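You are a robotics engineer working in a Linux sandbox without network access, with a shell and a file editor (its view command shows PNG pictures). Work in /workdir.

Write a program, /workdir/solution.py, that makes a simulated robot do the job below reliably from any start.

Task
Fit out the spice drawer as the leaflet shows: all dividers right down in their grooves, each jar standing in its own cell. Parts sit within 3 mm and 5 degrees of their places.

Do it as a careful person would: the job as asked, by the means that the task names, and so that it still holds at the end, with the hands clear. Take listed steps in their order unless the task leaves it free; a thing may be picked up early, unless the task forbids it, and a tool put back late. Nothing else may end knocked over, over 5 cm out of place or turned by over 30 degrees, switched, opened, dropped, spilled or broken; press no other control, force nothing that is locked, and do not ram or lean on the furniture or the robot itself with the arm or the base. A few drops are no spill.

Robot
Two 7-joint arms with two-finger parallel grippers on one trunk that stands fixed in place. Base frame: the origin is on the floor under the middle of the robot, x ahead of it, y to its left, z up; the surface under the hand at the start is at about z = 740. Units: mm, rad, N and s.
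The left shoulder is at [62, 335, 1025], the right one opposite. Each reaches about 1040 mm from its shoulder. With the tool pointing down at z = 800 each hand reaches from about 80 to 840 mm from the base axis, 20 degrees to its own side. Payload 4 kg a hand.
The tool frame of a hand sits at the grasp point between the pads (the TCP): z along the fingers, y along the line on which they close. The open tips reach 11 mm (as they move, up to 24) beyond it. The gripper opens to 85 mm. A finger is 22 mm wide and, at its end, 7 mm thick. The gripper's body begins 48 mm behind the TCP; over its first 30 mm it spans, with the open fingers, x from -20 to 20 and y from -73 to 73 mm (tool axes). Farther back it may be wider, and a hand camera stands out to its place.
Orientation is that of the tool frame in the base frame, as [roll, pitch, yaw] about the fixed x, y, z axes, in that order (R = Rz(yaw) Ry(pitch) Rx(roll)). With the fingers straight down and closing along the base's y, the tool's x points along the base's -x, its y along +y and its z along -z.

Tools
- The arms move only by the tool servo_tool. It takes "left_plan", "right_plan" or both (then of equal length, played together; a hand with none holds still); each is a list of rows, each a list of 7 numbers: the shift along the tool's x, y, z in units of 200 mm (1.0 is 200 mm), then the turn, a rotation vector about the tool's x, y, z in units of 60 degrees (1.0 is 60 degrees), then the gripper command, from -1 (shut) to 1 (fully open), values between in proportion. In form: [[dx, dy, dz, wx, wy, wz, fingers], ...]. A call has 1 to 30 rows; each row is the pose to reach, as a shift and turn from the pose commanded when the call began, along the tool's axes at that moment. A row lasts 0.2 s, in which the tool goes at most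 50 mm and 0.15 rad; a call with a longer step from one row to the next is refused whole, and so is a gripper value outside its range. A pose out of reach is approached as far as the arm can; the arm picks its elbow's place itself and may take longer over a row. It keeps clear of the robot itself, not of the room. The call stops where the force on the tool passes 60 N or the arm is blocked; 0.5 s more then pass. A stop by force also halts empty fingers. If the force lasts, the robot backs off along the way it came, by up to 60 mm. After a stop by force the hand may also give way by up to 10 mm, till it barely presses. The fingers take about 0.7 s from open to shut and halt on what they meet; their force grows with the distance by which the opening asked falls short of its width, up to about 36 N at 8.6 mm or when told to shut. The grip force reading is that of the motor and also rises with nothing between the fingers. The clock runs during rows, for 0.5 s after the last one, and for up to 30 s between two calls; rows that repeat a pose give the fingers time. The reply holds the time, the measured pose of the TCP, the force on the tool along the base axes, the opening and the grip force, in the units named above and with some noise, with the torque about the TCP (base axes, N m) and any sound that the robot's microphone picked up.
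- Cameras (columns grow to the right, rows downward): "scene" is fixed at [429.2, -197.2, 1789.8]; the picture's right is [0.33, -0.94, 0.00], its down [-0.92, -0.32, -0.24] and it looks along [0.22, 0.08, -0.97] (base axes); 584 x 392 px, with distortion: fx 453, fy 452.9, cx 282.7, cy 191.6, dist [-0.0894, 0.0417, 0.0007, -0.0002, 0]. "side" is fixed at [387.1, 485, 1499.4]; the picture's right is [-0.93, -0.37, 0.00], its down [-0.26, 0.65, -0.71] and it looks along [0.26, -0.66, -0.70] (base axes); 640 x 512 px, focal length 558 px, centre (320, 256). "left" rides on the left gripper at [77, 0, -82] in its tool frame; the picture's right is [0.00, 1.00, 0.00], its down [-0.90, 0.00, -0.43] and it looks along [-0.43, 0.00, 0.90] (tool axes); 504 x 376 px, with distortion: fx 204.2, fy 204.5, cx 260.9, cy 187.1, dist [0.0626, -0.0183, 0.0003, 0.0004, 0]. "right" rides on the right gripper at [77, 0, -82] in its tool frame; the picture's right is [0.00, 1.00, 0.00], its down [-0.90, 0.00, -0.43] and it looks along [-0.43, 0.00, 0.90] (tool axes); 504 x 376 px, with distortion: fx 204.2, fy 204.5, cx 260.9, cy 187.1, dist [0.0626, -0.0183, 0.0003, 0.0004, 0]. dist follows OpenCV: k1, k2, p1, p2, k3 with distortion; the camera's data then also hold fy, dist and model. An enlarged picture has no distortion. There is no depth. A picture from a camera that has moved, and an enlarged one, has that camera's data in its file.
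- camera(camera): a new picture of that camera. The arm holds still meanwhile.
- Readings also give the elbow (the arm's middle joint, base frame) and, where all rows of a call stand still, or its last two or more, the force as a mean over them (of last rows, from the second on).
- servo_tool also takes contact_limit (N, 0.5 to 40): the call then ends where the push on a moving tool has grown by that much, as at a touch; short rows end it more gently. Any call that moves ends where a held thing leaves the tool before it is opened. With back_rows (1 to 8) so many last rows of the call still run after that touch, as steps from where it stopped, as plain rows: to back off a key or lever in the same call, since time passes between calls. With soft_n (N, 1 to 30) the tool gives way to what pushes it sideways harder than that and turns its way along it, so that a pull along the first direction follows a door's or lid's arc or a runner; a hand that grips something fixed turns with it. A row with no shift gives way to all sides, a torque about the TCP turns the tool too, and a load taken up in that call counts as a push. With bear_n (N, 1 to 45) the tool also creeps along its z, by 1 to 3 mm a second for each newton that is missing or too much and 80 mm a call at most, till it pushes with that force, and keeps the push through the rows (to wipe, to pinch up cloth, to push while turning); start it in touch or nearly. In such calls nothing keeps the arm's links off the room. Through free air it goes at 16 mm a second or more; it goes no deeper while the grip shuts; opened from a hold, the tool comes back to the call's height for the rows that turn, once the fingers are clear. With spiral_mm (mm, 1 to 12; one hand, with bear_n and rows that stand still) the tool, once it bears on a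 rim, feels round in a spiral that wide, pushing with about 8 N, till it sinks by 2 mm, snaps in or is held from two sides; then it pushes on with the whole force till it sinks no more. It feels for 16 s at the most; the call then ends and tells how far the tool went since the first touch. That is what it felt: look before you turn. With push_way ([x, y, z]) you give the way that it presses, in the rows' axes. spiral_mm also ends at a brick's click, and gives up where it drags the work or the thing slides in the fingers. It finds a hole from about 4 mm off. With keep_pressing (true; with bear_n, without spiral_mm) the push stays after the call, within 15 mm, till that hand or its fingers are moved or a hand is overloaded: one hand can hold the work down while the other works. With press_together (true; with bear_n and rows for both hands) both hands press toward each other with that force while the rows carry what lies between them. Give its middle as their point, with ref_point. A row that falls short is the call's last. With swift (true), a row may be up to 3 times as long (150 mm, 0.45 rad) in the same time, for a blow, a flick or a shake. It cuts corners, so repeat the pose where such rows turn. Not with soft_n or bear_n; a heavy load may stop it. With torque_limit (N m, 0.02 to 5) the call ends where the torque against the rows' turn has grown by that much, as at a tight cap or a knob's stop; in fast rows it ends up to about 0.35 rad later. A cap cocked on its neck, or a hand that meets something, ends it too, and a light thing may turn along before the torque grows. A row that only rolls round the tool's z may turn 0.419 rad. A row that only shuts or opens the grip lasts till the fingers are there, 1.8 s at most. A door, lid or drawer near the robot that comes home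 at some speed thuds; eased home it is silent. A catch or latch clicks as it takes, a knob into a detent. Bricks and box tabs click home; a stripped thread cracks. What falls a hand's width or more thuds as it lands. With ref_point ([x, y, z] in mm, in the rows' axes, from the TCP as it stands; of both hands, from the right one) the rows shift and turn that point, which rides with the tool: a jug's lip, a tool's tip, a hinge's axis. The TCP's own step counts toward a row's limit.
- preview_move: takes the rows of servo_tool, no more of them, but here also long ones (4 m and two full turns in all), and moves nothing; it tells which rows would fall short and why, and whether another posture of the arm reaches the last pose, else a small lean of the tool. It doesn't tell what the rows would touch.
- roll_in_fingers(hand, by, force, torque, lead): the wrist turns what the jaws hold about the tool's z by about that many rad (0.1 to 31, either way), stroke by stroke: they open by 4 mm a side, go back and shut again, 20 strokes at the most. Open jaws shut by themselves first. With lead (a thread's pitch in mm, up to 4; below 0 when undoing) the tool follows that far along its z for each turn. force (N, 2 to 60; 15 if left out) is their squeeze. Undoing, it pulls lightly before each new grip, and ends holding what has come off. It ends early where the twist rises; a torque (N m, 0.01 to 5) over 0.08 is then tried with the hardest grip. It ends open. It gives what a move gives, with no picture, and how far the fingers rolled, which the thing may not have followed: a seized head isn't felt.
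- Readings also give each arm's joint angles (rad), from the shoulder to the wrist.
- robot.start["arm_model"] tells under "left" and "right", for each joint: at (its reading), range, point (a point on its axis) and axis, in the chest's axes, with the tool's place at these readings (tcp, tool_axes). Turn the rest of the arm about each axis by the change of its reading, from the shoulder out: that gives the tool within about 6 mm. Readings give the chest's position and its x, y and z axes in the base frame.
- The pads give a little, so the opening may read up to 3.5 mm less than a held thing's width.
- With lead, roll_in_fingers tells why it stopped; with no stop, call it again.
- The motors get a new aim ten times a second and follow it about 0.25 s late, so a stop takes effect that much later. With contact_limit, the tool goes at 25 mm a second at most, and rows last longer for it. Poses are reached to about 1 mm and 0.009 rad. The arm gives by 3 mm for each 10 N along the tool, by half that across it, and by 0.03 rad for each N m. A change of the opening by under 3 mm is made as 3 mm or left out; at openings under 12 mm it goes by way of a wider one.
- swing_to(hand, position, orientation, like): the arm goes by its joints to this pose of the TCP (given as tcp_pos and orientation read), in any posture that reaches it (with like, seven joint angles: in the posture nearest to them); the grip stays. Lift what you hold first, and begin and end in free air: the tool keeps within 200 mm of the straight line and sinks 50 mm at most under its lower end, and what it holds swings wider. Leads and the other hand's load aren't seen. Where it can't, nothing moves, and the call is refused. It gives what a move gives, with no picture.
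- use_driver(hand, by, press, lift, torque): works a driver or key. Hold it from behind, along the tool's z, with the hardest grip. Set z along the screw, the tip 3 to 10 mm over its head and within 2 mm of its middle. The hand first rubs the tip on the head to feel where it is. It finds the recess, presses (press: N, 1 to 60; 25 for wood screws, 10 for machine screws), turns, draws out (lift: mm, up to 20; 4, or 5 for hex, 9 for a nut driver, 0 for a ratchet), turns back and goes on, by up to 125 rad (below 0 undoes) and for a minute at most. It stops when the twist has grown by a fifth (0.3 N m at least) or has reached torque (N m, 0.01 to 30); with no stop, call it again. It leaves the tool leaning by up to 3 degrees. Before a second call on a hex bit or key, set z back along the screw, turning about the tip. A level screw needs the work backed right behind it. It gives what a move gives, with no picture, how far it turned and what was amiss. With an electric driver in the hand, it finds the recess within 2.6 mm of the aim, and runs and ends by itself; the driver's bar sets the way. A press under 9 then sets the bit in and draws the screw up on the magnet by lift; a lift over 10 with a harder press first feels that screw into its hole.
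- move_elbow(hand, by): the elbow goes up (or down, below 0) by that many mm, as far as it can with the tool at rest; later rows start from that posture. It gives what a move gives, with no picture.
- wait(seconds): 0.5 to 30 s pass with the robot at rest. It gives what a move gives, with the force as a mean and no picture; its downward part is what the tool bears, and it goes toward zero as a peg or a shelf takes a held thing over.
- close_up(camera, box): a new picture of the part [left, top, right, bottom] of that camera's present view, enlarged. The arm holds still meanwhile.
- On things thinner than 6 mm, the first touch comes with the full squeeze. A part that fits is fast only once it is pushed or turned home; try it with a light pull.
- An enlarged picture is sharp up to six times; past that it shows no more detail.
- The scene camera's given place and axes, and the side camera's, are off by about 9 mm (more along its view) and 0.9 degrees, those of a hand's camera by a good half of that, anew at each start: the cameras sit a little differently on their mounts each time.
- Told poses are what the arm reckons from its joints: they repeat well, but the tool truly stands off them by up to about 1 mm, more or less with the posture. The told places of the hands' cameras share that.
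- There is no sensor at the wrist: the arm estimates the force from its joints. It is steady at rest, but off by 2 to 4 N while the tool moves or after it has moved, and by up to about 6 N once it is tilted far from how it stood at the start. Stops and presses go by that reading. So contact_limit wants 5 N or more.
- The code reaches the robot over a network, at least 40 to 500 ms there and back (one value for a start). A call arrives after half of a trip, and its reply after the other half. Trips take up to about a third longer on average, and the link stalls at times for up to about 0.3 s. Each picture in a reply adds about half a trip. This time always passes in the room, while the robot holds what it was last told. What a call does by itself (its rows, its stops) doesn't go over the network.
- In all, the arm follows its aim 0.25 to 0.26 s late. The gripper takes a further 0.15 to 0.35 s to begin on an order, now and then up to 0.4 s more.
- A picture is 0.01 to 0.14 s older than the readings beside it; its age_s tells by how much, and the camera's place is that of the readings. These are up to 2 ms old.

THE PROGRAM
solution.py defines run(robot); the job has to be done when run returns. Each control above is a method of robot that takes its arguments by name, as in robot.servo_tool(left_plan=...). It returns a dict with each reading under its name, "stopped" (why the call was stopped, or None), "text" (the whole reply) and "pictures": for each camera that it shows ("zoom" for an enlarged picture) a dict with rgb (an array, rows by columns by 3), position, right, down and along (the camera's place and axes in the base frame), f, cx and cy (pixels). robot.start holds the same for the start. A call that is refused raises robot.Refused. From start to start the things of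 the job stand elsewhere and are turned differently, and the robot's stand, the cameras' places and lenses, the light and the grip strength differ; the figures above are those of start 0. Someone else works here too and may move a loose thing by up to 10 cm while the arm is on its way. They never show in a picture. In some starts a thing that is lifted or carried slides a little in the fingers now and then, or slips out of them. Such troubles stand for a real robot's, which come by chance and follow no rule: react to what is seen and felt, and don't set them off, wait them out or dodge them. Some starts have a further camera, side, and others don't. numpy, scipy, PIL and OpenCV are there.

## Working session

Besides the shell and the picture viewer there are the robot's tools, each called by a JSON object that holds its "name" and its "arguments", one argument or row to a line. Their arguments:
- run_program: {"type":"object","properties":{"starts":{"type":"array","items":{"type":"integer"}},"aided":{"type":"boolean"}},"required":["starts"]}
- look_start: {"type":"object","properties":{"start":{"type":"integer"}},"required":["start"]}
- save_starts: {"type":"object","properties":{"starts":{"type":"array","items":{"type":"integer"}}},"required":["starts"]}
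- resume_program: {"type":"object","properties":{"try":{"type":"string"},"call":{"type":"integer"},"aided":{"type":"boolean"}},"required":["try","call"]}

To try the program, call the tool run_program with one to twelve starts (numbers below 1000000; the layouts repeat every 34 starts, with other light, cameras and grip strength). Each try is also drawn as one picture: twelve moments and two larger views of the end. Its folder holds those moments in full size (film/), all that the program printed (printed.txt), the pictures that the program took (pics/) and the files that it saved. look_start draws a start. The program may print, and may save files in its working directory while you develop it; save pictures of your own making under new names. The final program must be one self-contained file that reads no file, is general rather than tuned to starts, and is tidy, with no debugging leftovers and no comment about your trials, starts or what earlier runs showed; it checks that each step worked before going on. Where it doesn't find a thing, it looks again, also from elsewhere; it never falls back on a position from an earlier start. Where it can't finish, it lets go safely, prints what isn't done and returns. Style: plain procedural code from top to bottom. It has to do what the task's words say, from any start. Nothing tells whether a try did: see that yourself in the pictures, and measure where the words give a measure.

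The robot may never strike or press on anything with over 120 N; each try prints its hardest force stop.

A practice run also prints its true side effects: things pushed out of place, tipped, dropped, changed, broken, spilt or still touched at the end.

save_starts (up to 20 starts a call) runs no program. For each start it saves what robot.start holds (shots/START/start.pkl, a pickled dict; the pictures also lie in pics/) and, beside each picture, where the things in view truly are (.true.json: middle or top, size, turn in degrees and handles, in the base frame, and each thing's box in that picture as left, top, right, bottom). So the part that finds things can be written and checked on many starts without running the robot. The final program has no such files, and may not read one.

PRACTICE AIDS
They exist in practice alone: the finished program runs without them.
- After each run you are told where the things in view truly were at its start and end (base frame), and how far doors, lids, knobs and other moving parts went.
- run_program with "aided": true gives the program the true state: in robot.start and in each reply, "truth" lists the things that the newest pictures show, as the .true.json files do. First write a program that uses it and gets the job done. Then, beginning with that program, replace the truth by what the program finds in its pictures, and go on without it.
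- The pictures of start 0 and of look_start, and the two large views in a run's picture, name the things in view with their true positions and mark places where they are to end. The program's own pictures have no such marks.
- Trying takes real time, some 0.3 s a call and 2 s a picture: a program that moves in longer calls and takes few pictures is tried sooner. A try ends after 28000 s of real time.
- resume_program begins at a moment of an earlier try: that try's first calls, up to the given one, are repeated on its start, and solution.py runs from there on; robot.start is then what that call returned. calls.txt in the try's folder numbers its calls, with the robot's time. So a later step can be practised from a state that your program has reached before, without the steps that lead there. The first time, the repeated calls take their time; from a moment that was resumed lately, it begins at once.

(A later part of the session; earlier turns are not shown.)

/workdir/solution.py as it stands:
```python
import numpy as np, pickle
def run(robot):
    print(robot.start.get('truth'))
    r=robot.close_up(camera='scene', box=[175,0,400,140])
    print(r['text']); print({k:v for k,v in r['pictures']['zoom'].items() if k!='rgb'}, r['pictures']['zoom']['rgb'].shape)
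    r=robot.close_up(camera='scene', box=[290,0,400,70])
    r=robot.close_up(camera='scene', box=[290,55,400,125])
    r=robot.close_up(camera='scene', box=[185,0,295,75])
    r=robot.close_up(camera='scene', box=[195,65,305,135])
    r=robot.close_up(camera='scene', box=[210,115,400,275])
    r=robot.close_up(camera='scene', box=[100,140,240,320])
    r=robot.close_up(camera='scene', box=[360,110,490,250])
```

View /workdir/tmp/a.png

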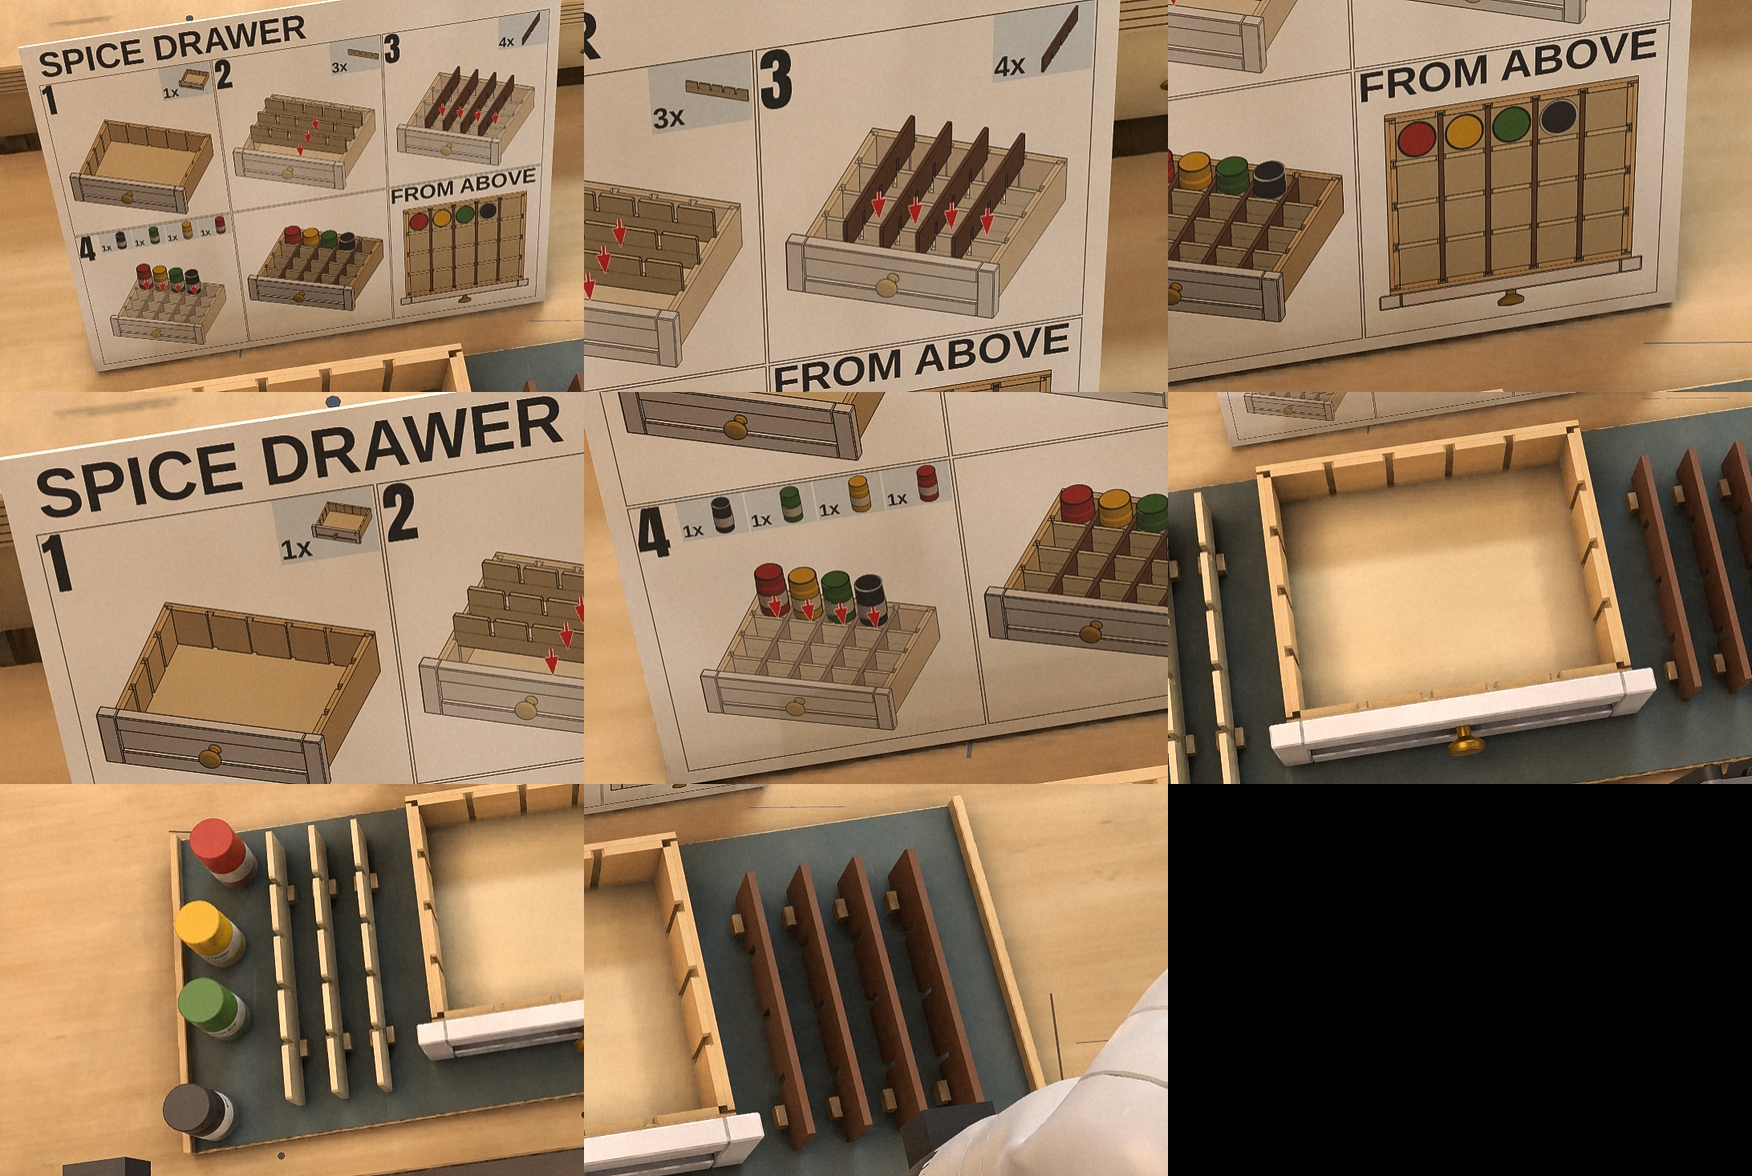

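View /workdir/runs/004_start1/pics/000_scene.png

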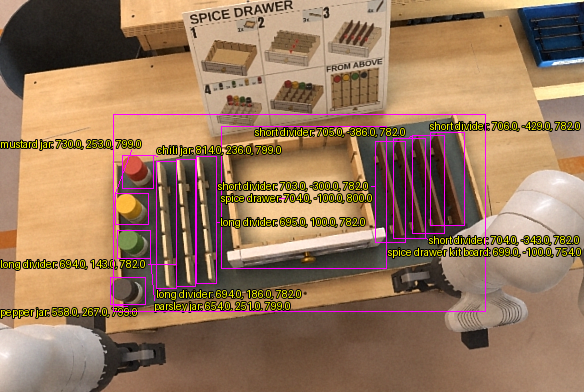

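View /workdir/tmp/m1.png

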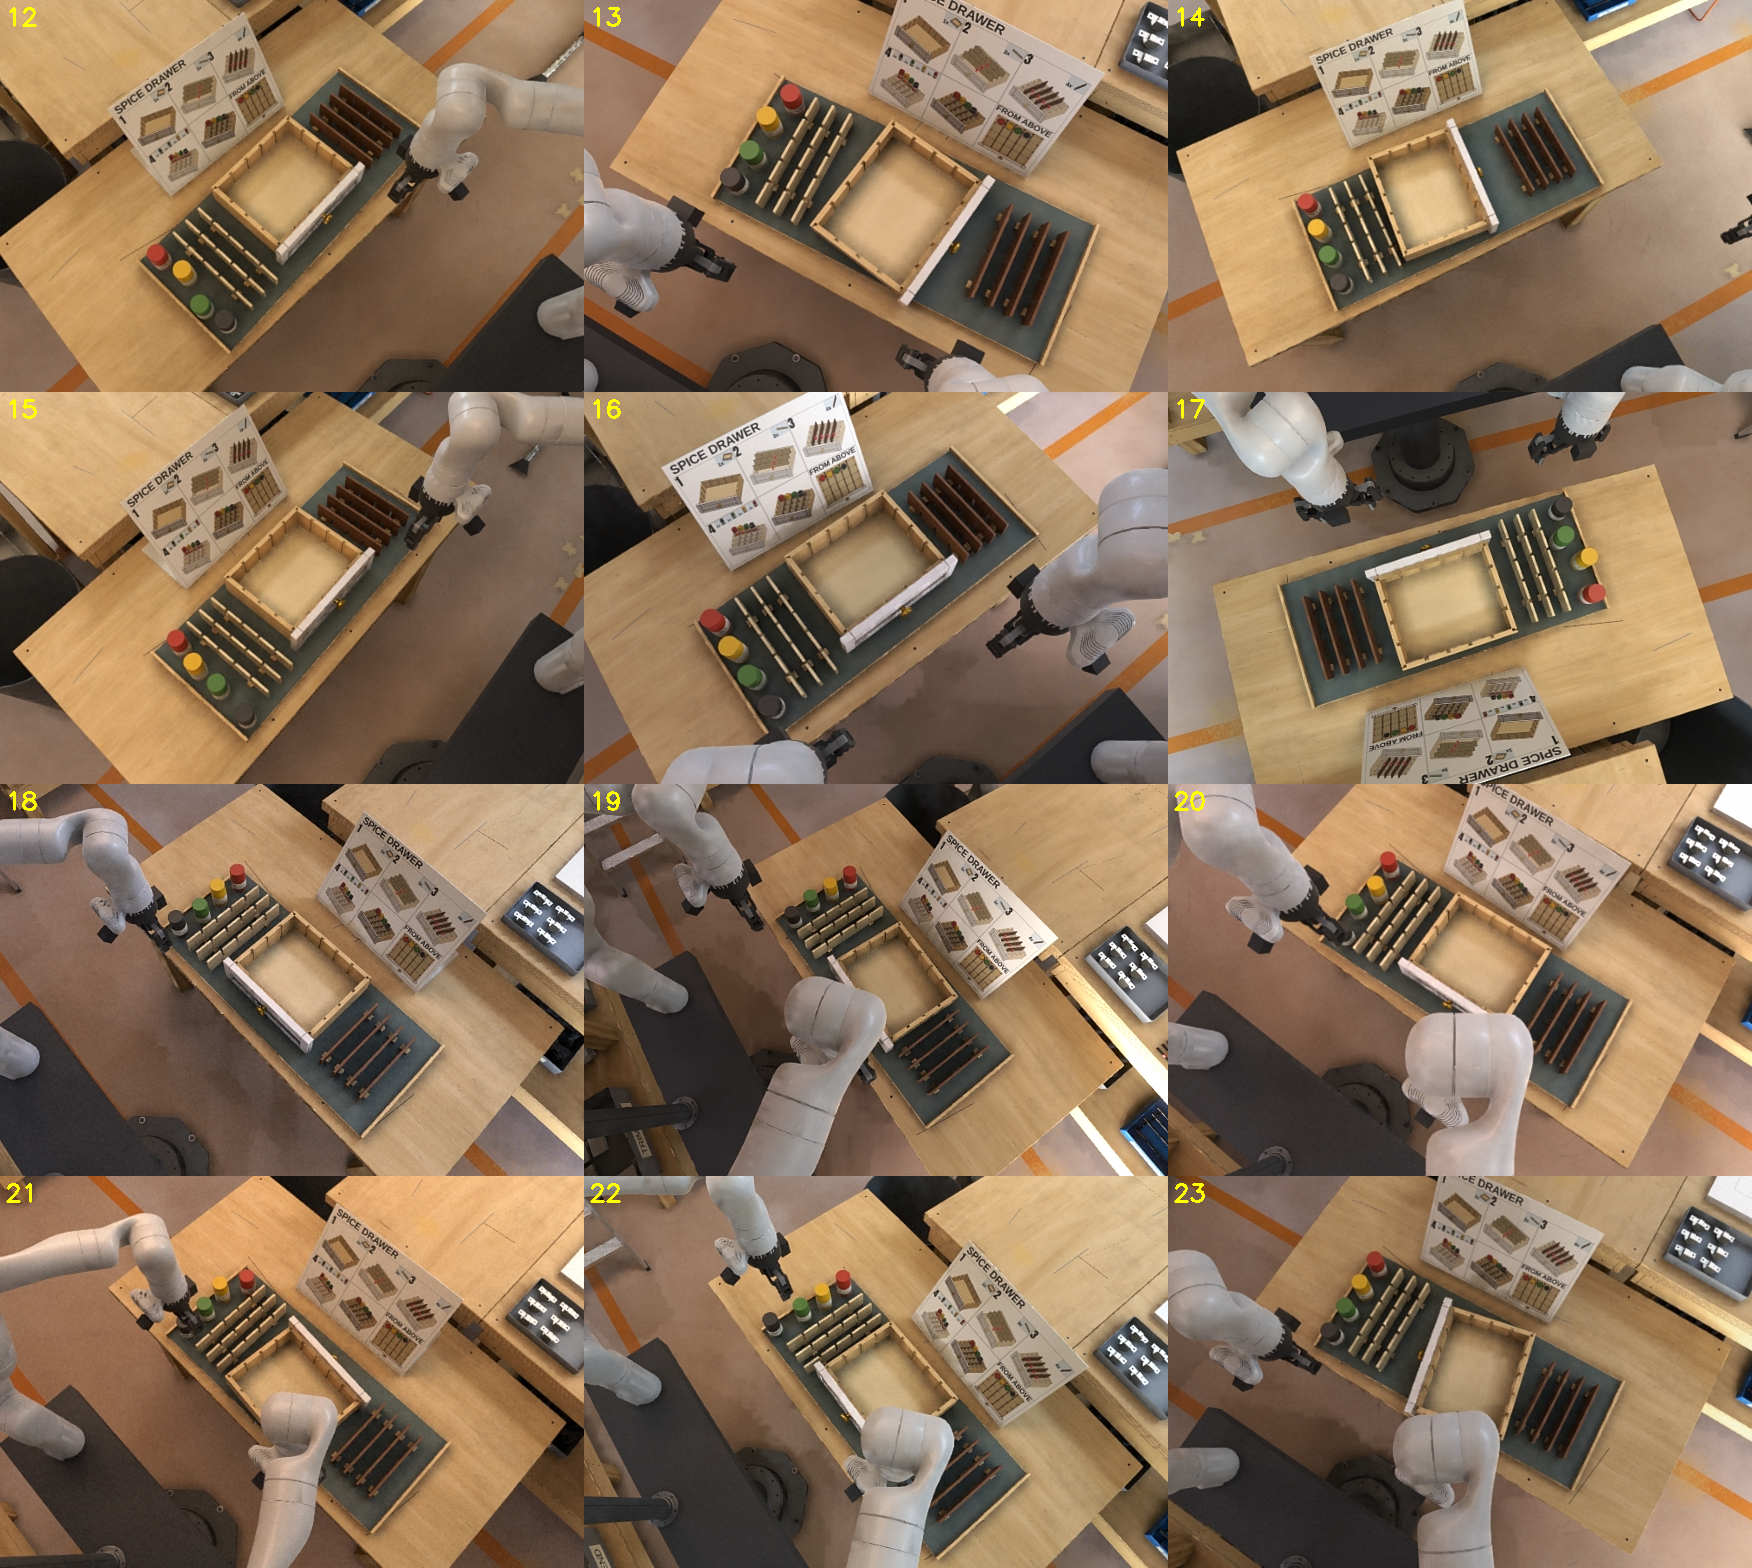

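View /workdir/tmp/m2.png

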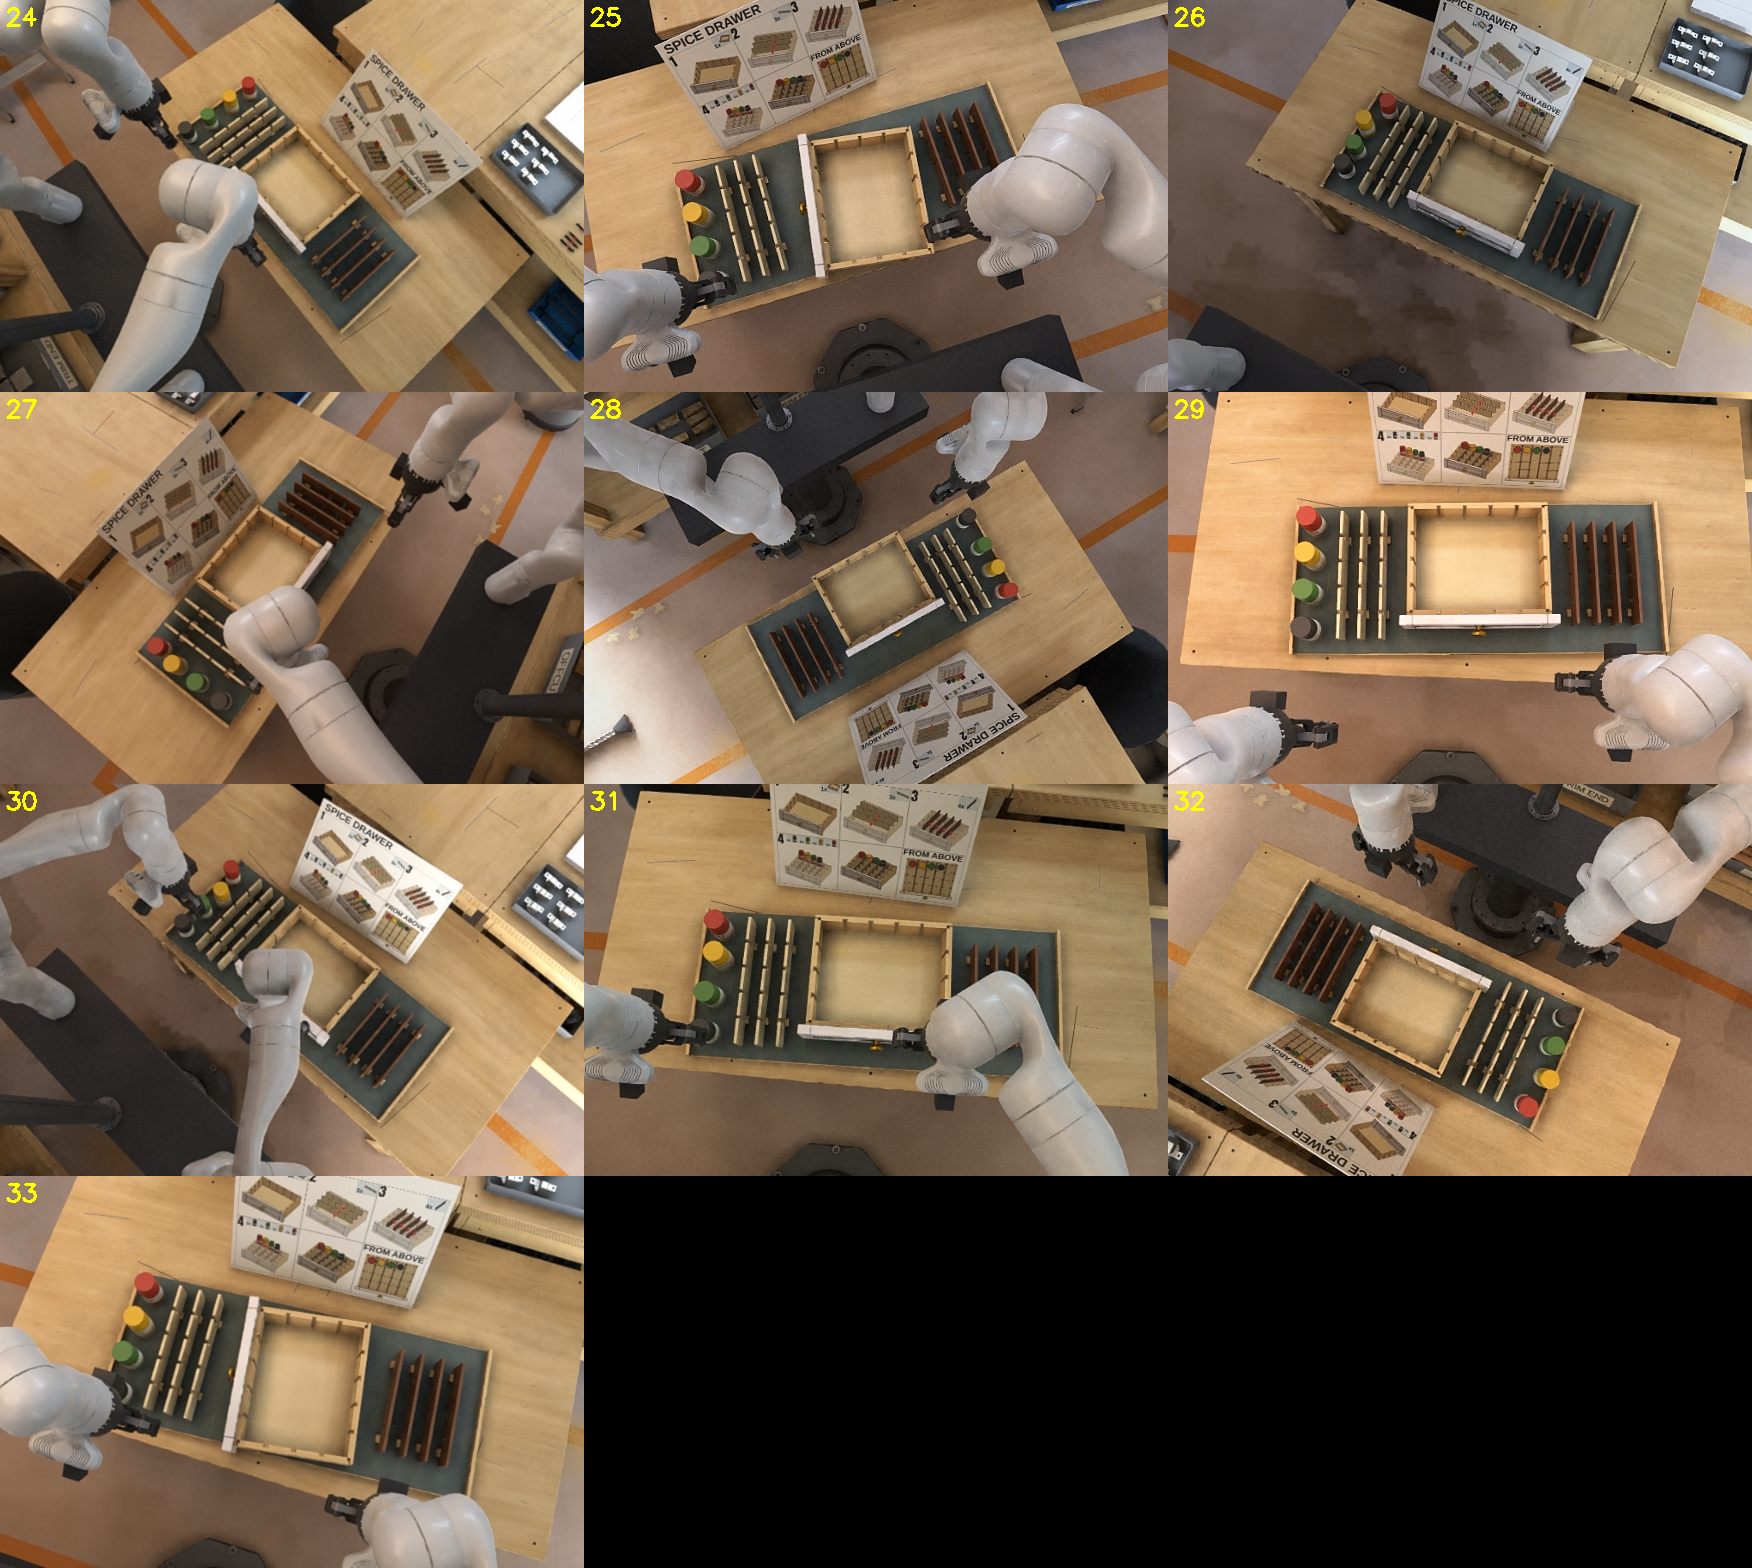

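```bash
cd /workdir; mkdir -p dev; cat > dev/base0.py <<'E'
import numpy as np, pickle, time
from scipy.spatial.transform import Rotation as Rot
S={}
def rpy(v): return Rot.from_euler('xyz',v).as_matrix()
def Rz(a): return Rot.from_rotvec([0,0,a]).as_matrix()
def Ry(a): return Rot.from_rotvec([0,a,0]).as_matrix()
DOWN=np.diag([-1.,1,-1])
def tool(yaw,lean=0): return Rz(np.radians(yaw))@DOWN@Ry(np.radians(lean))
def note(r):
    if 'left_tcp_pos' in r: S['r']=r
    return r
def pose(h):
    r=S['r']; return np.array(r[h+'_tcp_pos']),rpy(r[h+'_orientation'])
def move(h,p,R,g=None,step=40,ang=0.12,hold=1,**kw):
    if g is not None: S[h]=g
    while True:
        p0,R0=pose(h)
        d=R0.T@(np.array(p)-p0); w=Rot.from_matrix(R0.T@R).as_rotvec()
        n=int(max(1,np.ceil(np.linalg.norm(d)/step),np.ceil(np.linalg.norm(w)/ang)))
        m=min(n,30-hold)
        rows=[[*(d*k/n/200),*(w*k/n/(np.pi/3)),S[h]] for k in range(1,m+1)]
        rows+= [rows[-1]]*hold
        t=time.time()
        r=note(S['robot'].servo_tool(**{h+'_plan':[[float(x) for x in q] for q in rows]},**kw))
        p1,R1=pose(h)
        print(h,'t',r['time'],'to',np.round(p,1),'err',np.round(p1-p,1),np.round(Rot.from_matrix(R1@R.T).as_rotvec()*1000,1),'F',r[h+'_contact_force'],r[h+'_moment'],'w',r[h+'_gripper_width'],r[h+'_grip_force'],r['stopped'],list(r.get('pictures',{})))
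        if m==n or r['stopped']: return r
LOG=[]
def snap(h,box=None,tag=''):
    r=S['robot'].camera(camera=h) if box is None else S['robot'].close_up(camera=h,box=box)
    pic=r['pictures'][h if box is None else 'zoom']
    LOG.append(dict(hand=h,tag=tag,pic=pic,pose=pose(h) if h in('left','right') else None,box=box))
    return pic
def init(robot):
    S['robot']=robot; S['left']=S['right']=1.0; note(robot.start)
def dump():
    pickle.dump(LOG,open('log.pkl','wb'))
E
cat dev/base0.py - > solution.py <<'E'
def run(robot):
    init(robot)
    T=robot.start['truth']
    D=[t for t in T if t['name']=='spice drawer'][0]
    c=np.array(D['centre'])
    r=move('right',[c[0]-60,c[1],1000],tool(0,0))
    print(r['text']); print(r.keys())
    r=move('right',[c[0]-60,c[1],1000],tool(0,0))
    r=robot.camera(camera='right'); print(r['text'], r.keys())
    snap('right')
    snap('right',[130,50,390,250])
    for (dx,dy,yaw,lean) in [(0,0,0,0),(0,0,90,0),(0,0,-90,0),(-30,0,0,-25),(0,0,180,0)]:
        r=move('right',[c[0]-30+dx,c[1]+dy,900],tool(yaw if yaw!=180 else -170,lean))
        r=move('right',[c[0]-30+dx,c[1]+dy,900],tool(yaw if yaw!=180 else -170,lean))
        print(r['right_joint angles'])
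        snap('right')
    dump()
E
```

```text
(no output)
```

{"name": "run_program", "arguments": {
  "starts": [20],
  "aided": true
}}

```text
start 20: the program ran to its end; ended at 28 s after 20 calls; force stops 0; side effects: none; picture: runs/005_start20/film.png
truly, at the start (base frame, mm): spice drawer middle [639.0, -121.0, 800.0], turned -89.0 degrees; long divider middle [629.0, 78.0, 782.0], turned 1.0 degrees; long divider middle [628.0, 121.0, 782.0], turned 1.0 degrees; long divider middle [627.0, 164.0, 782.0], turned 1.0 degrees; short divider middle [639.0, -322.0, 782.0], turned 1.0 degrees; short divider middle [640.0, -365.0, 782.0], turned 1.0 degrees; short divider middle [641.0, -408.0, 782.0], turned 1.0 degrees; short divider middle [642.0, -451.0, 782.0], turned 1.0 degrees; chili jar middle [739.0, 233.0, 799.0], turned -109.0 degrees; mustard jar middle [662.0, 215.0, 799.0], turned 160.0 degrees; parsley jar middle [587.0, 229.0, 799.0], turned -85.0 degrees; pepper jar middle [509.0, 209.0, 799.0], turned 94.0 degrees
truly, at the end (base frame, mm): spice drawer middle [639.0, -121.0, 800.0], turned -89.0 degrees; long divider middle [629.0, 78.0, 782.0], turned 1.0 degrees; long divider middle [628.0, 121.0, 782.0], turned 1.0 degrees; long divider middle [627.0, 164.0, 782.0], turned 1.0 degrees; short divider middle [639.0, -322.0, 782.0], turned 1.0 degrees; short divider middle [640.0, -365.0, 782.0], turned 1.0 degrees; short divider middle [641.0, -408.0, 782.0], turned 1.0 degrees; short divider middle [642.0, -451.0, 782.0], turned 1.0 degrees; chili jar middle [739.0, 233.0, 799.0], turned -109.0 degrees; mustard jar middle [662.0, 215.0, 799.0], turned 160.0 degrees; parsley jar middle [587.0, 229.0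, 799.0], turned -85.0 degrees; pepper jar middle [509.0, 209.0, 799.0], turned 94.0 degrees; spice drawer kit board middle [634.0, -122.0, 754.0], turned -89.0 degrees; spice drawer leaflet middle [929.0, -89.0, 873.0], turned -92.0 degrees
, -0.988, 1.082, 0.658, 1.538, 2.349]
right_elbow: [364.2, -349.0, 1316.0]
right joints allow a turn about the tool's z of: [6.109, -0.873]
chest position: [-0.1, -0.0, 1024.8]
chest axes: [[1.0, 0.0001, 0.0], [-0.0001, 1.0, 0.0], [0.0, 0.0, 1.0]]
dict_keys(['stopped', 'text', 'time', 'left_tcp_pos', 'left_orientation', 'left_contact_force', 'left_moment', 'left_gripper_width', 'left_grip_force', 'left_joint angles', 'left_elbow', 'right_tcp_pos', 'right_orientation', 'right_contact_force', 'right_moment', 'right_gripper_width', 'right_grip_force', 'right_joint angles', 'right_elbow', "right joints allow a turn about the tool's z of", 'chest position', 'chest axes', 'truth', 'pictures'])
right t 3.2 to [ 579. -121. 1000.] err [-0.4  0.1  1.2] [-0.6 -1.   1.6] F [-2.1, 0.5, -2.4] [-0.03, -0.25, -0.01] w 85.1 0.1 None []
taken dict_keys(['stopped', 'text', 'taken', 'truth', 'pictures'])
right t 5.0 to [ 609. -121.  900.] err [ 0.3  0.2 -0.1] [-1.6 -1.   3.6] F [-0.7, 1.6, -2.3] [-0.15, -0.22, 0.09] w 85.1 0.0 None []
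right t 6.0 to [ 609. -121.  900.] err [ 0.5  0.  -0.2] [ 6.6  4.  -6.6] F [0.3, 2.5, -1.6] [-0.23, -0.08, 0.06] w 85.1 0.1 None []
[-0.031, 0.956, -0.922, 1.145, 0.721, 1.356, 2.332]
right t 9.2 to [ 609. -121.  900.] err [-1.3 -0.5 -0.5] [   2.4    1.  -569.2] F [-0.2, -0.5, 0.0] [0.23, -0.03, 0.0] w 85.1 0.1 None []
right t 10.0 to [ 609. -121.  900.] err [-1.3 -0.4 -0.1] [-1.000e-01 -4.000e-01 -5.692e+02] F [-0.3, -0.3, -0.1] [0.2, -0.05, 0.01] w 85.1 0.0 None []
[-0.086, 1.429, -1.911, 1.15, 1.578, 1.939, 3.054]
right t 15.4 to [ 609. -121.  900.] err [ 0.4 -0.2 -0.6] [-2.   3.6  4.2] F [-1.7, 2.1, 0.7] [-0.35, -0.27, 0.07] w 85.1 0.0 None []
right t 16.4 to [ 609. -121.  900.] err [0.1 0.2 0.7] [ 2.  -1.6 -1.8] F [-1.5, 0.0, -0.6] [-0.11, -0.15, 0.12] w 85.1 0.0 None []
[-0.12, 1.185, -1.443, 1.143, 1.169, 1.618, 0.562]
right t 20.2 to [ 579. -121.  900.] err [ 0.2 -0.4  0. ] [-3.3  0.3 -0.9] F [1.7, 1.9, -0.3] [-0.31, 0.21, -0.11] w 85.1 0.0 None []
right t 21.2 to [ 579. -121.  900.] err [-0.4  0.5  0. ] [-3.3  0.3 -0.9] F [0.2, 1.2, -1.1] [-0.24, -0.06, -0.06] w 85.1 0.1 None []
[-0.241, 1.126, -1.529, 1.759, 1.578, 1.429, 1.6]
right t 27.1 to [ 609. -121.  900.] err [ 0.4 -0.6 -0.2] [3.5 0.6 1.5] F [-0.2, -0.2, -1.4] [0.15, 0.08, 0.05] w 85.1 0.0 None []
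right t 28.1 to [ 609. -121.  900.] err [-0.3  0.5 -0.1] [1.6 0.3 3.5] F [-2.0, -0.1, -1.6] [0.16, -0.19, 0.08] w 85.1 0.2 None []
[-0.113, 1.136, -1.344, 1.143, 1.082, 1.559, -0.798]
```

```bash
cd /workdir; head -24 runs/005_start20/printed.txt; ls runs/005_start20 runs/005_start20/pics; cat > dev/mont.py <<'E'
import cv2,sys,numpy as np
def mont(ims,cols,out,size=None):
    if size: ims=[cv2.resize(i,size,interpolation=cv2.INTER_AREA) for i in ims]
    h=max(i.shape[0] for i in ims); w=max(i.shape[1] for i in ims)
    ims=[cv2.copyMakeBorder(i,0,h-i.shape[0],0,w-i.shape[1],0) for i in ims]
    while len(ims)%cols: ims.append(ims[0]*0)
    cv2.imwrite(out,np.vstack([np.hstack(ims[i:i+cols]) for i in range(0,len(ims),cols)]))
if __name__=='__main__':
    ims=[]
    for f in sys.argv[2:]:
        i=cv2.imread(f); cv2.putText(i,f.split('/')[-1][:-4],(3,14),0,0.5,(0,255,255),1); ims.append(i)
    mont(ims,int(sys.argv[1]),'/workdir/tmp/a.png')
E
python3 dev/mont.py 3 $(ls runs/005_start20/pics/*.png | grep -v 000_)
```

```text
right t 2.2 to [ 579. -121. 1000.] err [ 0.5  0.3 -0.9] [-1.6 -0.   1.6] F [-1.9, 1.1, 0.3] [-0.13, -0.2, 0.08] w 85.1 0.1 None []
time: 2.2
left_tcp_pos: [447.2, 108.0, 1128.7]
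left_orientation: [-3.141, 0.0, 3.141]
left_contact_force: [0.2, 0.2, 0.1]
left_moment: [-0.06, 0.09, 0.09]
left_gripper_width: 85.1
left_grip_force: 0.1
left_joint angles: [0.23, 0.354, -0.454, 1.196, 0.154, 1.625, 2.491]
left_elbow: [201.1, 302.9, 1419.9]
right_tcp_pos: [579.5, -120.7, 999.1]
right_orientation: [-3.14, 0.0, -3.14]
right_contact_force: [-1.9, 1.1, 0.3]
right_moment: [-0.13, -0.2, 0.08]
right_gripper_width: 85.1
right_grip_force: 0.1
right_joint angles: [-0.035, 0.82, -0.988, 1.082, 0.658, 1.538, 2.349]
right_elbow: [364.2, -349.0, 1316.0]
right joints allow a turn about the tool's z of: [6.109, -0.873]
chest position: [-0.1, -0.0, 1024.8]
chest axes: [[1.0, 0.0001, 0.0], [-0.0001, 1.0, 0.0], [0.0, 0.0, 1.0]]
dict_keys(['stopped', 'text', 'time', 'left_tcp_pos', 'left_orientation', 'left_contact_force', 'left_moment', 'left_gripper_width', 'left_grip_force', 'left_joint angles', 'left_elbow', 'right_tcp_pos', 'right_orientation', 'right_contact_force', 'right_moment', 'right_gripper_width', 'right_grip_force', 'right_joint angles', 'right_elbow', "right joints allow a turn about the tool's z of", 'chest position', 'chest axes', 'truth', 'pictures'])
right t 3.2 to [ 579. -121. 1000.] err [-0.4  0.1  1.2] [-0.6 -1.   1.6] F [-2.1, 0.5, -2.4] [-0.03, -0.25, -0.01] w 85.1 0.1 None []
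taken dict_keys(['stopped', 'text', 'taken', 'truth', 'pictures'])
runs/005_start20:
calls.txt
film
film.png
log.pkl
pics
printed.txt
solution.py

runs/005_start20/pics:
000_left.json
000_left.png
000_right.json
000_right.png
000_scene.json
000_scene.png
000_side.json
000_side.png
003_right.json
003_right.png
004_right.json
004_right.png
005_zoom.json
005_zoom.png
009_right.json
009_right.png
012_right.json
012_right.png
016_right.json
016_right.png
020_right.json
020_right.png
024_right.json
024_right.png
```

View /workdir/tmp/a.png

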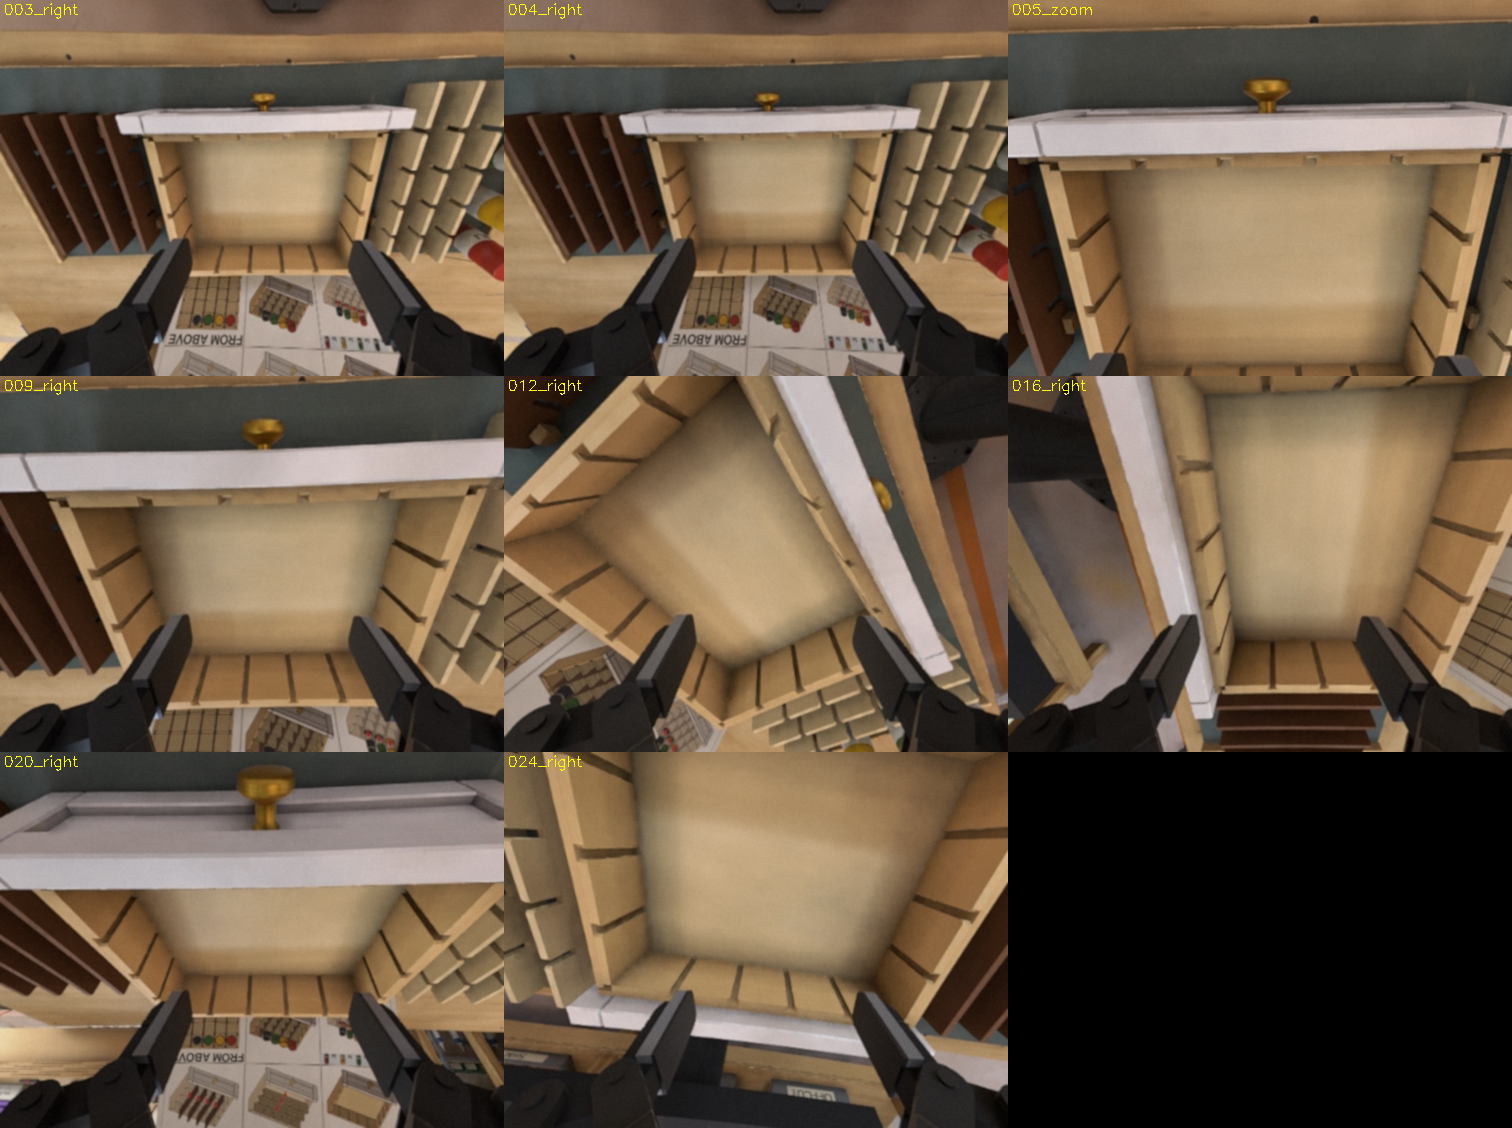

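```bash
cd /workdir; cat >> dev/base0.py <<'E'
CAM=np.array([77.,0,-82]); CR=np.array([[0,1.,0],[-0.9022,0,-0.4313],[-0.4313,0,0.9022]])
def boxat(h,P,z):
    p,R=pose(h); c=CR@(R.T@(np.array(P)-p)-CAM); u=260.9+204.2*c[0]/c[2]; v=187.1+204.5*c[1]/c[2]
    w=252/z;hh=188/z
    u=np.clip(u,w,504-w); v=np.clip(v,hh,376-hh)
    return [int(u-w),int(v-hh),int(u+w),int(v+hh)]
E
cat dev/base0.py - > solution.py <<'E'
def run(robot):
    init(robot)
    c=np.array([660.,-121,815])
    r=move('right',[c[0]+30,c[1],960],tool(0,10))
    for k in range(4):
        r=note(robot.servo_tool(right_plan=[[0,0,0,0,0,0,1]]*2))
        pic=snap('right',[200,150,300,230]) if k<0 else None
        print(r['right_tcp_pos'],r['right_orientation'],r['right_joint angles'],r['right_contact_force'])
    for k in range(8):
        r=note(robot.servo_tool(right_plan=[[0,0.3/200,0,0,0,0,1]]*2))
        print(r['right_tcp_pos'],r['right_orientation'],r['right_joint angles'],r['right_contact_force'])
    for k in range(8):
        r=note(robot.servo_tool(right_plan=[[0,0,0,0,0,0.002/1.047,1]]*2))
        print(r['right_tcp_pos'],r['right_orientation'],r['right_joint angles'],r['right_contact_force'])
    for k in range(4):
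        r=note(robot.wait(seconds=0.5))
        print(r['right_tcp_pos'],r['right_orientation'],r['right_joint angles'],r['right_contact_force'])
    r=move('right',[c[0]+60,c[1]-125,890],tool(0,0))
    snap('right'); snap('right',boxat('right',[c[0],c[1]-135,815],5))
    snap('right',boxat('right',[c[0]-108,c[1]-135,815],4))
    r=move('right',[c[0]+60,c[1]-60,890],tool(0,0))
    snap('right',boxat('right',[c[0],c[1]-135,805],4))
    snap('right',boxat('right',[c[0]-108,c[1]-81,815],4))
    snap('right',boxat('right',[c[0]+108,c[1]-60,795],3))
    r=move('right',[640,-360,880],tool(-90,0))
    snap('right')
    r=move('right',[640,-300,900],tool(-90,-10))
    snap('right',boxat('right',[640,-322,780],2))
    r=move('left',[628,100,900],tool(-90,0))
    snap('left')
    snap('left',boxat('left',[660,121,800],4))
    snap('left',boxat('left',[720,121,760],3))
    r=move('left',[600,220,930],tool(0,0))
    snap('left')
    dump()
E
```

```text
(no output)
```

{"name": "run_program", "arguments": {
  "starts": [20]
}}

```text
start 20: the program ran to its end; ended at 46 s after 43 calls; force stops 0; side effects: none; picture: runs/006_start20/film.png
truly, at the start (base frame, mm): spice drawer middle [639.0, -121.0, 800.0], turned -89.0 degrees; long divider middle [629.0, 78.0, 782.0], turned 1.0 degrees; long divider middle [628.0, 121.0, 782.0], turned 1.0 degrees; long divider middle [627.0, 164.0, 782.0], turned 1.0 degrees; short divider middle [639.0, -322.0, 782.0], turned 1.0 degrees; short divider middle [640.0, -365.0, 782.0], turned 1.0 degrees; short divider middle [641.0, -408.0, 782.0], turned 1.0 degrees; short divider middle [642.0, -451.0, 782.0], turned 1.0 degrees; chili jar middle [739.0, 233.0, 799.0], turned -109.0 degrees; mustard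 jar middle [662.0, 215.0, 799.0], turned 160.0 degrees; parsley jar middle [587.0, 229.0, 799.0], turned -85.0 degrees; pepper jar middle [509.0, 209.0, 799.0], turned 94.0 degrees
truly, at the end (base frame, mm): spice drawer middle [639.0, -121.0, 800.0], turned -89.0 degrees; long divider middle [629.0, 78.0, 782.0], turned 1.0 degrees; long divider middle [628.0, 121.0, 782.0], turned 1.0 degrees; long divider middle [627.0, 164.0, 782.0], turned 1.0 degrees; short divider middle [639.0, -322.0, 782.0], turned 1.0 degrees; short divider middle [640.0, -365.0, 782.0], turned 1.0 degrees; short divider middle [641.0, -408.0, 782.0], turned 1.0 degrees; short divider middle [642.0, -451.0, 782.0], turned 1.0 degrees; chili jar middle [739.0, 233.0, 799.0], turned -109.0 degrees; mustard jar middle [662.0, 215.0, 799.0], turned 160.0 degrees; parsley jar middle [587.0, 229.0, 799.0], turned -85.0 degrees; pepper jar middle [509.0, 209.0, 799.0], turned 94.0 degrees; spice drawer kit board middle [634.0, -122.0, 754.0], turned -89.0 degrees; spice drawer leaflet middle [929.0, -89.0, 873.0], turned -92.0 degrees
 970.3] [3.138, -0.162, -3.14] [0.291, 1.227, -0.857, 0.031, 0.789, 2.047, 2.803] [-0.8, -1.0, -1.2]
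[669.7, -125.4, 971.2] [3.14, -0.162, 3.142] [0.295, 1.227, -0.855, 0.028, 0.791, 2.051, 2.803] [-0.7, -0.4, -0.7]
[669.7, -125.4, 971.1] [3.14, -0.162, 3.142] [0.295, 1.227, -0.855, 0.028, 0.791, 2.049, 2.803] [-0.8, -0.4, -0.7]
[669.7, -125.4, 971.2] [3.14, -0.162, 3.142] [0.295, 1.227, -0.855, 0.028, 0.791, 2.049, 2.803] [-0.3, -0.4, -0.9]
[669.7, -125.4, 971.1] [3.14, -0.162, 3.142] [0.295, 1.227, -0.855, 0.028, 0.791, 2.049, 2.803] [-0.3, -0.4, -0.7]
[669.7, -125.4, 971.2] [3.14, -0.162, 3.142] [0.295, 1.227, -0.855, 0.028, 0.791, 2.049, 2.803] [-0.6, -0.4, -0.6]
[669.8, -125.4, 971.2] [3.14, -0.162, 3.133] [0.293, 1.225, -0.855, 0.028, 0.789, 2.049, 2.793] [-0.3, 0.1, -1.1]
[669.8, -125.4, 971.2] [3.14, -0.162, 3.133] [0.293, 1.225, -0.855, 0.028, 0.789, 2.049, 2.793] [-0.5, 0.2, -1.1]
[669.7, -125.4, 971.1] [3.14, -0.162, 3.133] [0.293, 1.227, -0.855, 0.028, 0.789, 2.049, 2.793] [-0.6, 0.1, -0.9]
[669.8, -125.4, 971.2] [3.14, -0.162, 3.133] [0.293, 1.227, -0.855, 0.028, 0.789, 2.049, 2.793] [-0.4, 0.2, -1.0]
[669.8, -125.4, 971.2] [3.14, -0.162, 3.133] [0.293, 1.225, -0.855, 0.028, 0.789, 2.049, 2.793] [-0.6, 0.0, -1.1]
[669.8, -125.4, 971.2] [3.14, -0.162, 3.133] [0.293, 1.225, -0.855, 0.028, 0.789, 2.049, 2.793] [-0.3, 0.2, -1.1]
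[669.7, -125.4, 971.2] [3.14, -0.162, 3.133] [0.293, 1.225, -0.855, 0.028, 0.789, 2.049, 2.793] [-0.5, 0.3, -1.0]
[669.8, -125.4, 971.2] [3.14, -0.162, 3.133] [0.293, 1.225, -0.855, 0.028, 0.789, 2.049, 2.793] [-0.4, 0.2, -1.0]
[669.8, -125.4, 971.2] [3.14, -0.162, 3.133] [0.293, 1.225, -0.855, 0.028, 0.789, 2.049, 2.793] [-0.2, 0.2, -1.1]
right t 32.3 to [ 720. -246.  890.] err [ 0.4 -1.  -0.4] [ 0.6 -2.  -3.6] F [-1.4, 0.9, -0.5] [-0.19, -0.2, -0.01] w 85.1 0.1 None []
right t 33.9 to [ 720. -181.  890.] err [-0.5  0.7  0.5] [-3.6  0.  -1.6] F [-1.0, -0.7, -0.1] [0.12, -0.15, 0.11] w 85.1 0.1 None []
right t 38.0 to [ 640 -360  880] err [-0.1 -0.9 -0.2] [-0.  -3.6 -1.8] F [-1.3, 1.0, -1.2] [-0.09, -0.18, 0.07] w 85.1 0.0 None []
right t 39.4 to [ 640 -300  900] err [0.4 0.5 0.9] [-0.5  3.5 -0.4] F [-0.9, -0.6, -3.2] [0.0, -0.14, 0.1] w 85.1 0.0 None []
left t 42.9 to [628 100 900] err [-54.7   2.9  68.1] [-4.000e-01 -6.900e+00  4.752e+02] F [0.0, 0.3, -1.4] [-0.03, -0.09, -0.06] w 85.1 0.0 None []
left t 46.1 to [600 220 930] err [-0.8 -0.3  0.1] [ 0.4  5.  -3.6] F [0.2, -0.9, -0.5] [0.1, -0.1, -0.03] w 85.1 0.0 None []
```

```bash
cd /workdir; head -14 runs/006_start20/printed.txt; python3 dev/mont.py 3 $(ls runs/006_start20/pics/*.png | grep -v 000_)
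```

```text
right t 3.0 to [ 690. -121.  960.] err [-19.9  -6.4  10.2] [  1.6 -12.5   0.1] F [-1.9, -0.2, -2.1] [0.15, -0.19, -0.01] w 85.1 0.0 None []
[670.1, -127.5, 970.5] [3.14, -0.162, 3.142] [0.276, 1.213, -0.836, 0.073, 0.757, 2.03, 2.786] [-2.0, -0.2, -2.0]
[670.1, -127.6, 970.4] [3.14, -0.162, 3.142] [0.276, 1.213, -0.836, 0.073, 0.757, 2.03, 2.786] [-1.9, -0.2, -1.9]
[670.1, -127.6, 970.4] [3.14, -0.162, 3.142] [0.276, 1.213, -0.836, 0.073, 0.757, 2.03, 2.786] [-1.7, -0.3, -2.1]
[670.1, -127.6, 970.4] [3.14, -0.162, 3.142] [0.276, 1.213, -0.836, 0.073, 0.757, 2.03, 2.786] [-1.7, -0.3, -2.0]
[670.1, -127.6, 970.4] [3.14, -0.162, 3.142] [0.276, 1.213, -0.836, 0.073, 0.757, 2.03, 2.786] [-2.0, -0.3, -2.0]
[670.1, -127.6, 970.4] [3.14, -0.162, 3.142] [0.276, 1.213, -0.836, 0.073, 0.757, 2.03, 2.786] [-2.0, -0.1, -2.0]
[670.1, -127.6, 970.4] [3.14, -0.162, 3.142] [0.276, 1.213, -0.836, 0.073, 0.757, 2.03, 2.786] [-2.1, -0.1, -2.0]
[669.6, -126.9, 970.6] [3.14, -0.162, 3.142] [0.283, 1.218, -0.843, 0.059, 0.766, 2.037, 2.791] [-0.7, -0.9, -2.2]
[669.6, -126.9, 970.6] [3.14, -0.162, 3.142] [0.283, 1.218, -0.843, 0.059, 0.766, 2.037, 2.791] [-0.6, -0.9, -2.3]
[670.6, -126.3, 970.3] [3.138, -0.162, -3.14] [0.291, 1.227, -0.857, 0.031, 0.789, 2.047, 2.803] [-0.8, -1.0, -1.2]
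[669.7, -125.4, 971.2] [3.14, -0.162, 3.142] [0.295, 1.227, -0.855, 0.028, 0.791, 2.051, 2.803] [-0.7, -0.4, -0.7]
[669.7, -125.4, 971.1] [3.14, -0.162, 3.142] [0.295, 1.227, -0.855, 0.028, 0.791, 2.049, 2.803] [-0.8, -0.4, -0.7]
[669.7, -125.4, 971.2] [3.14, -0.162, 3.142] [0.295, 1.227, -0.855, 0.028, 0.791, 2.049, 2.803] [-0.3, -0.4, -0.9]
```

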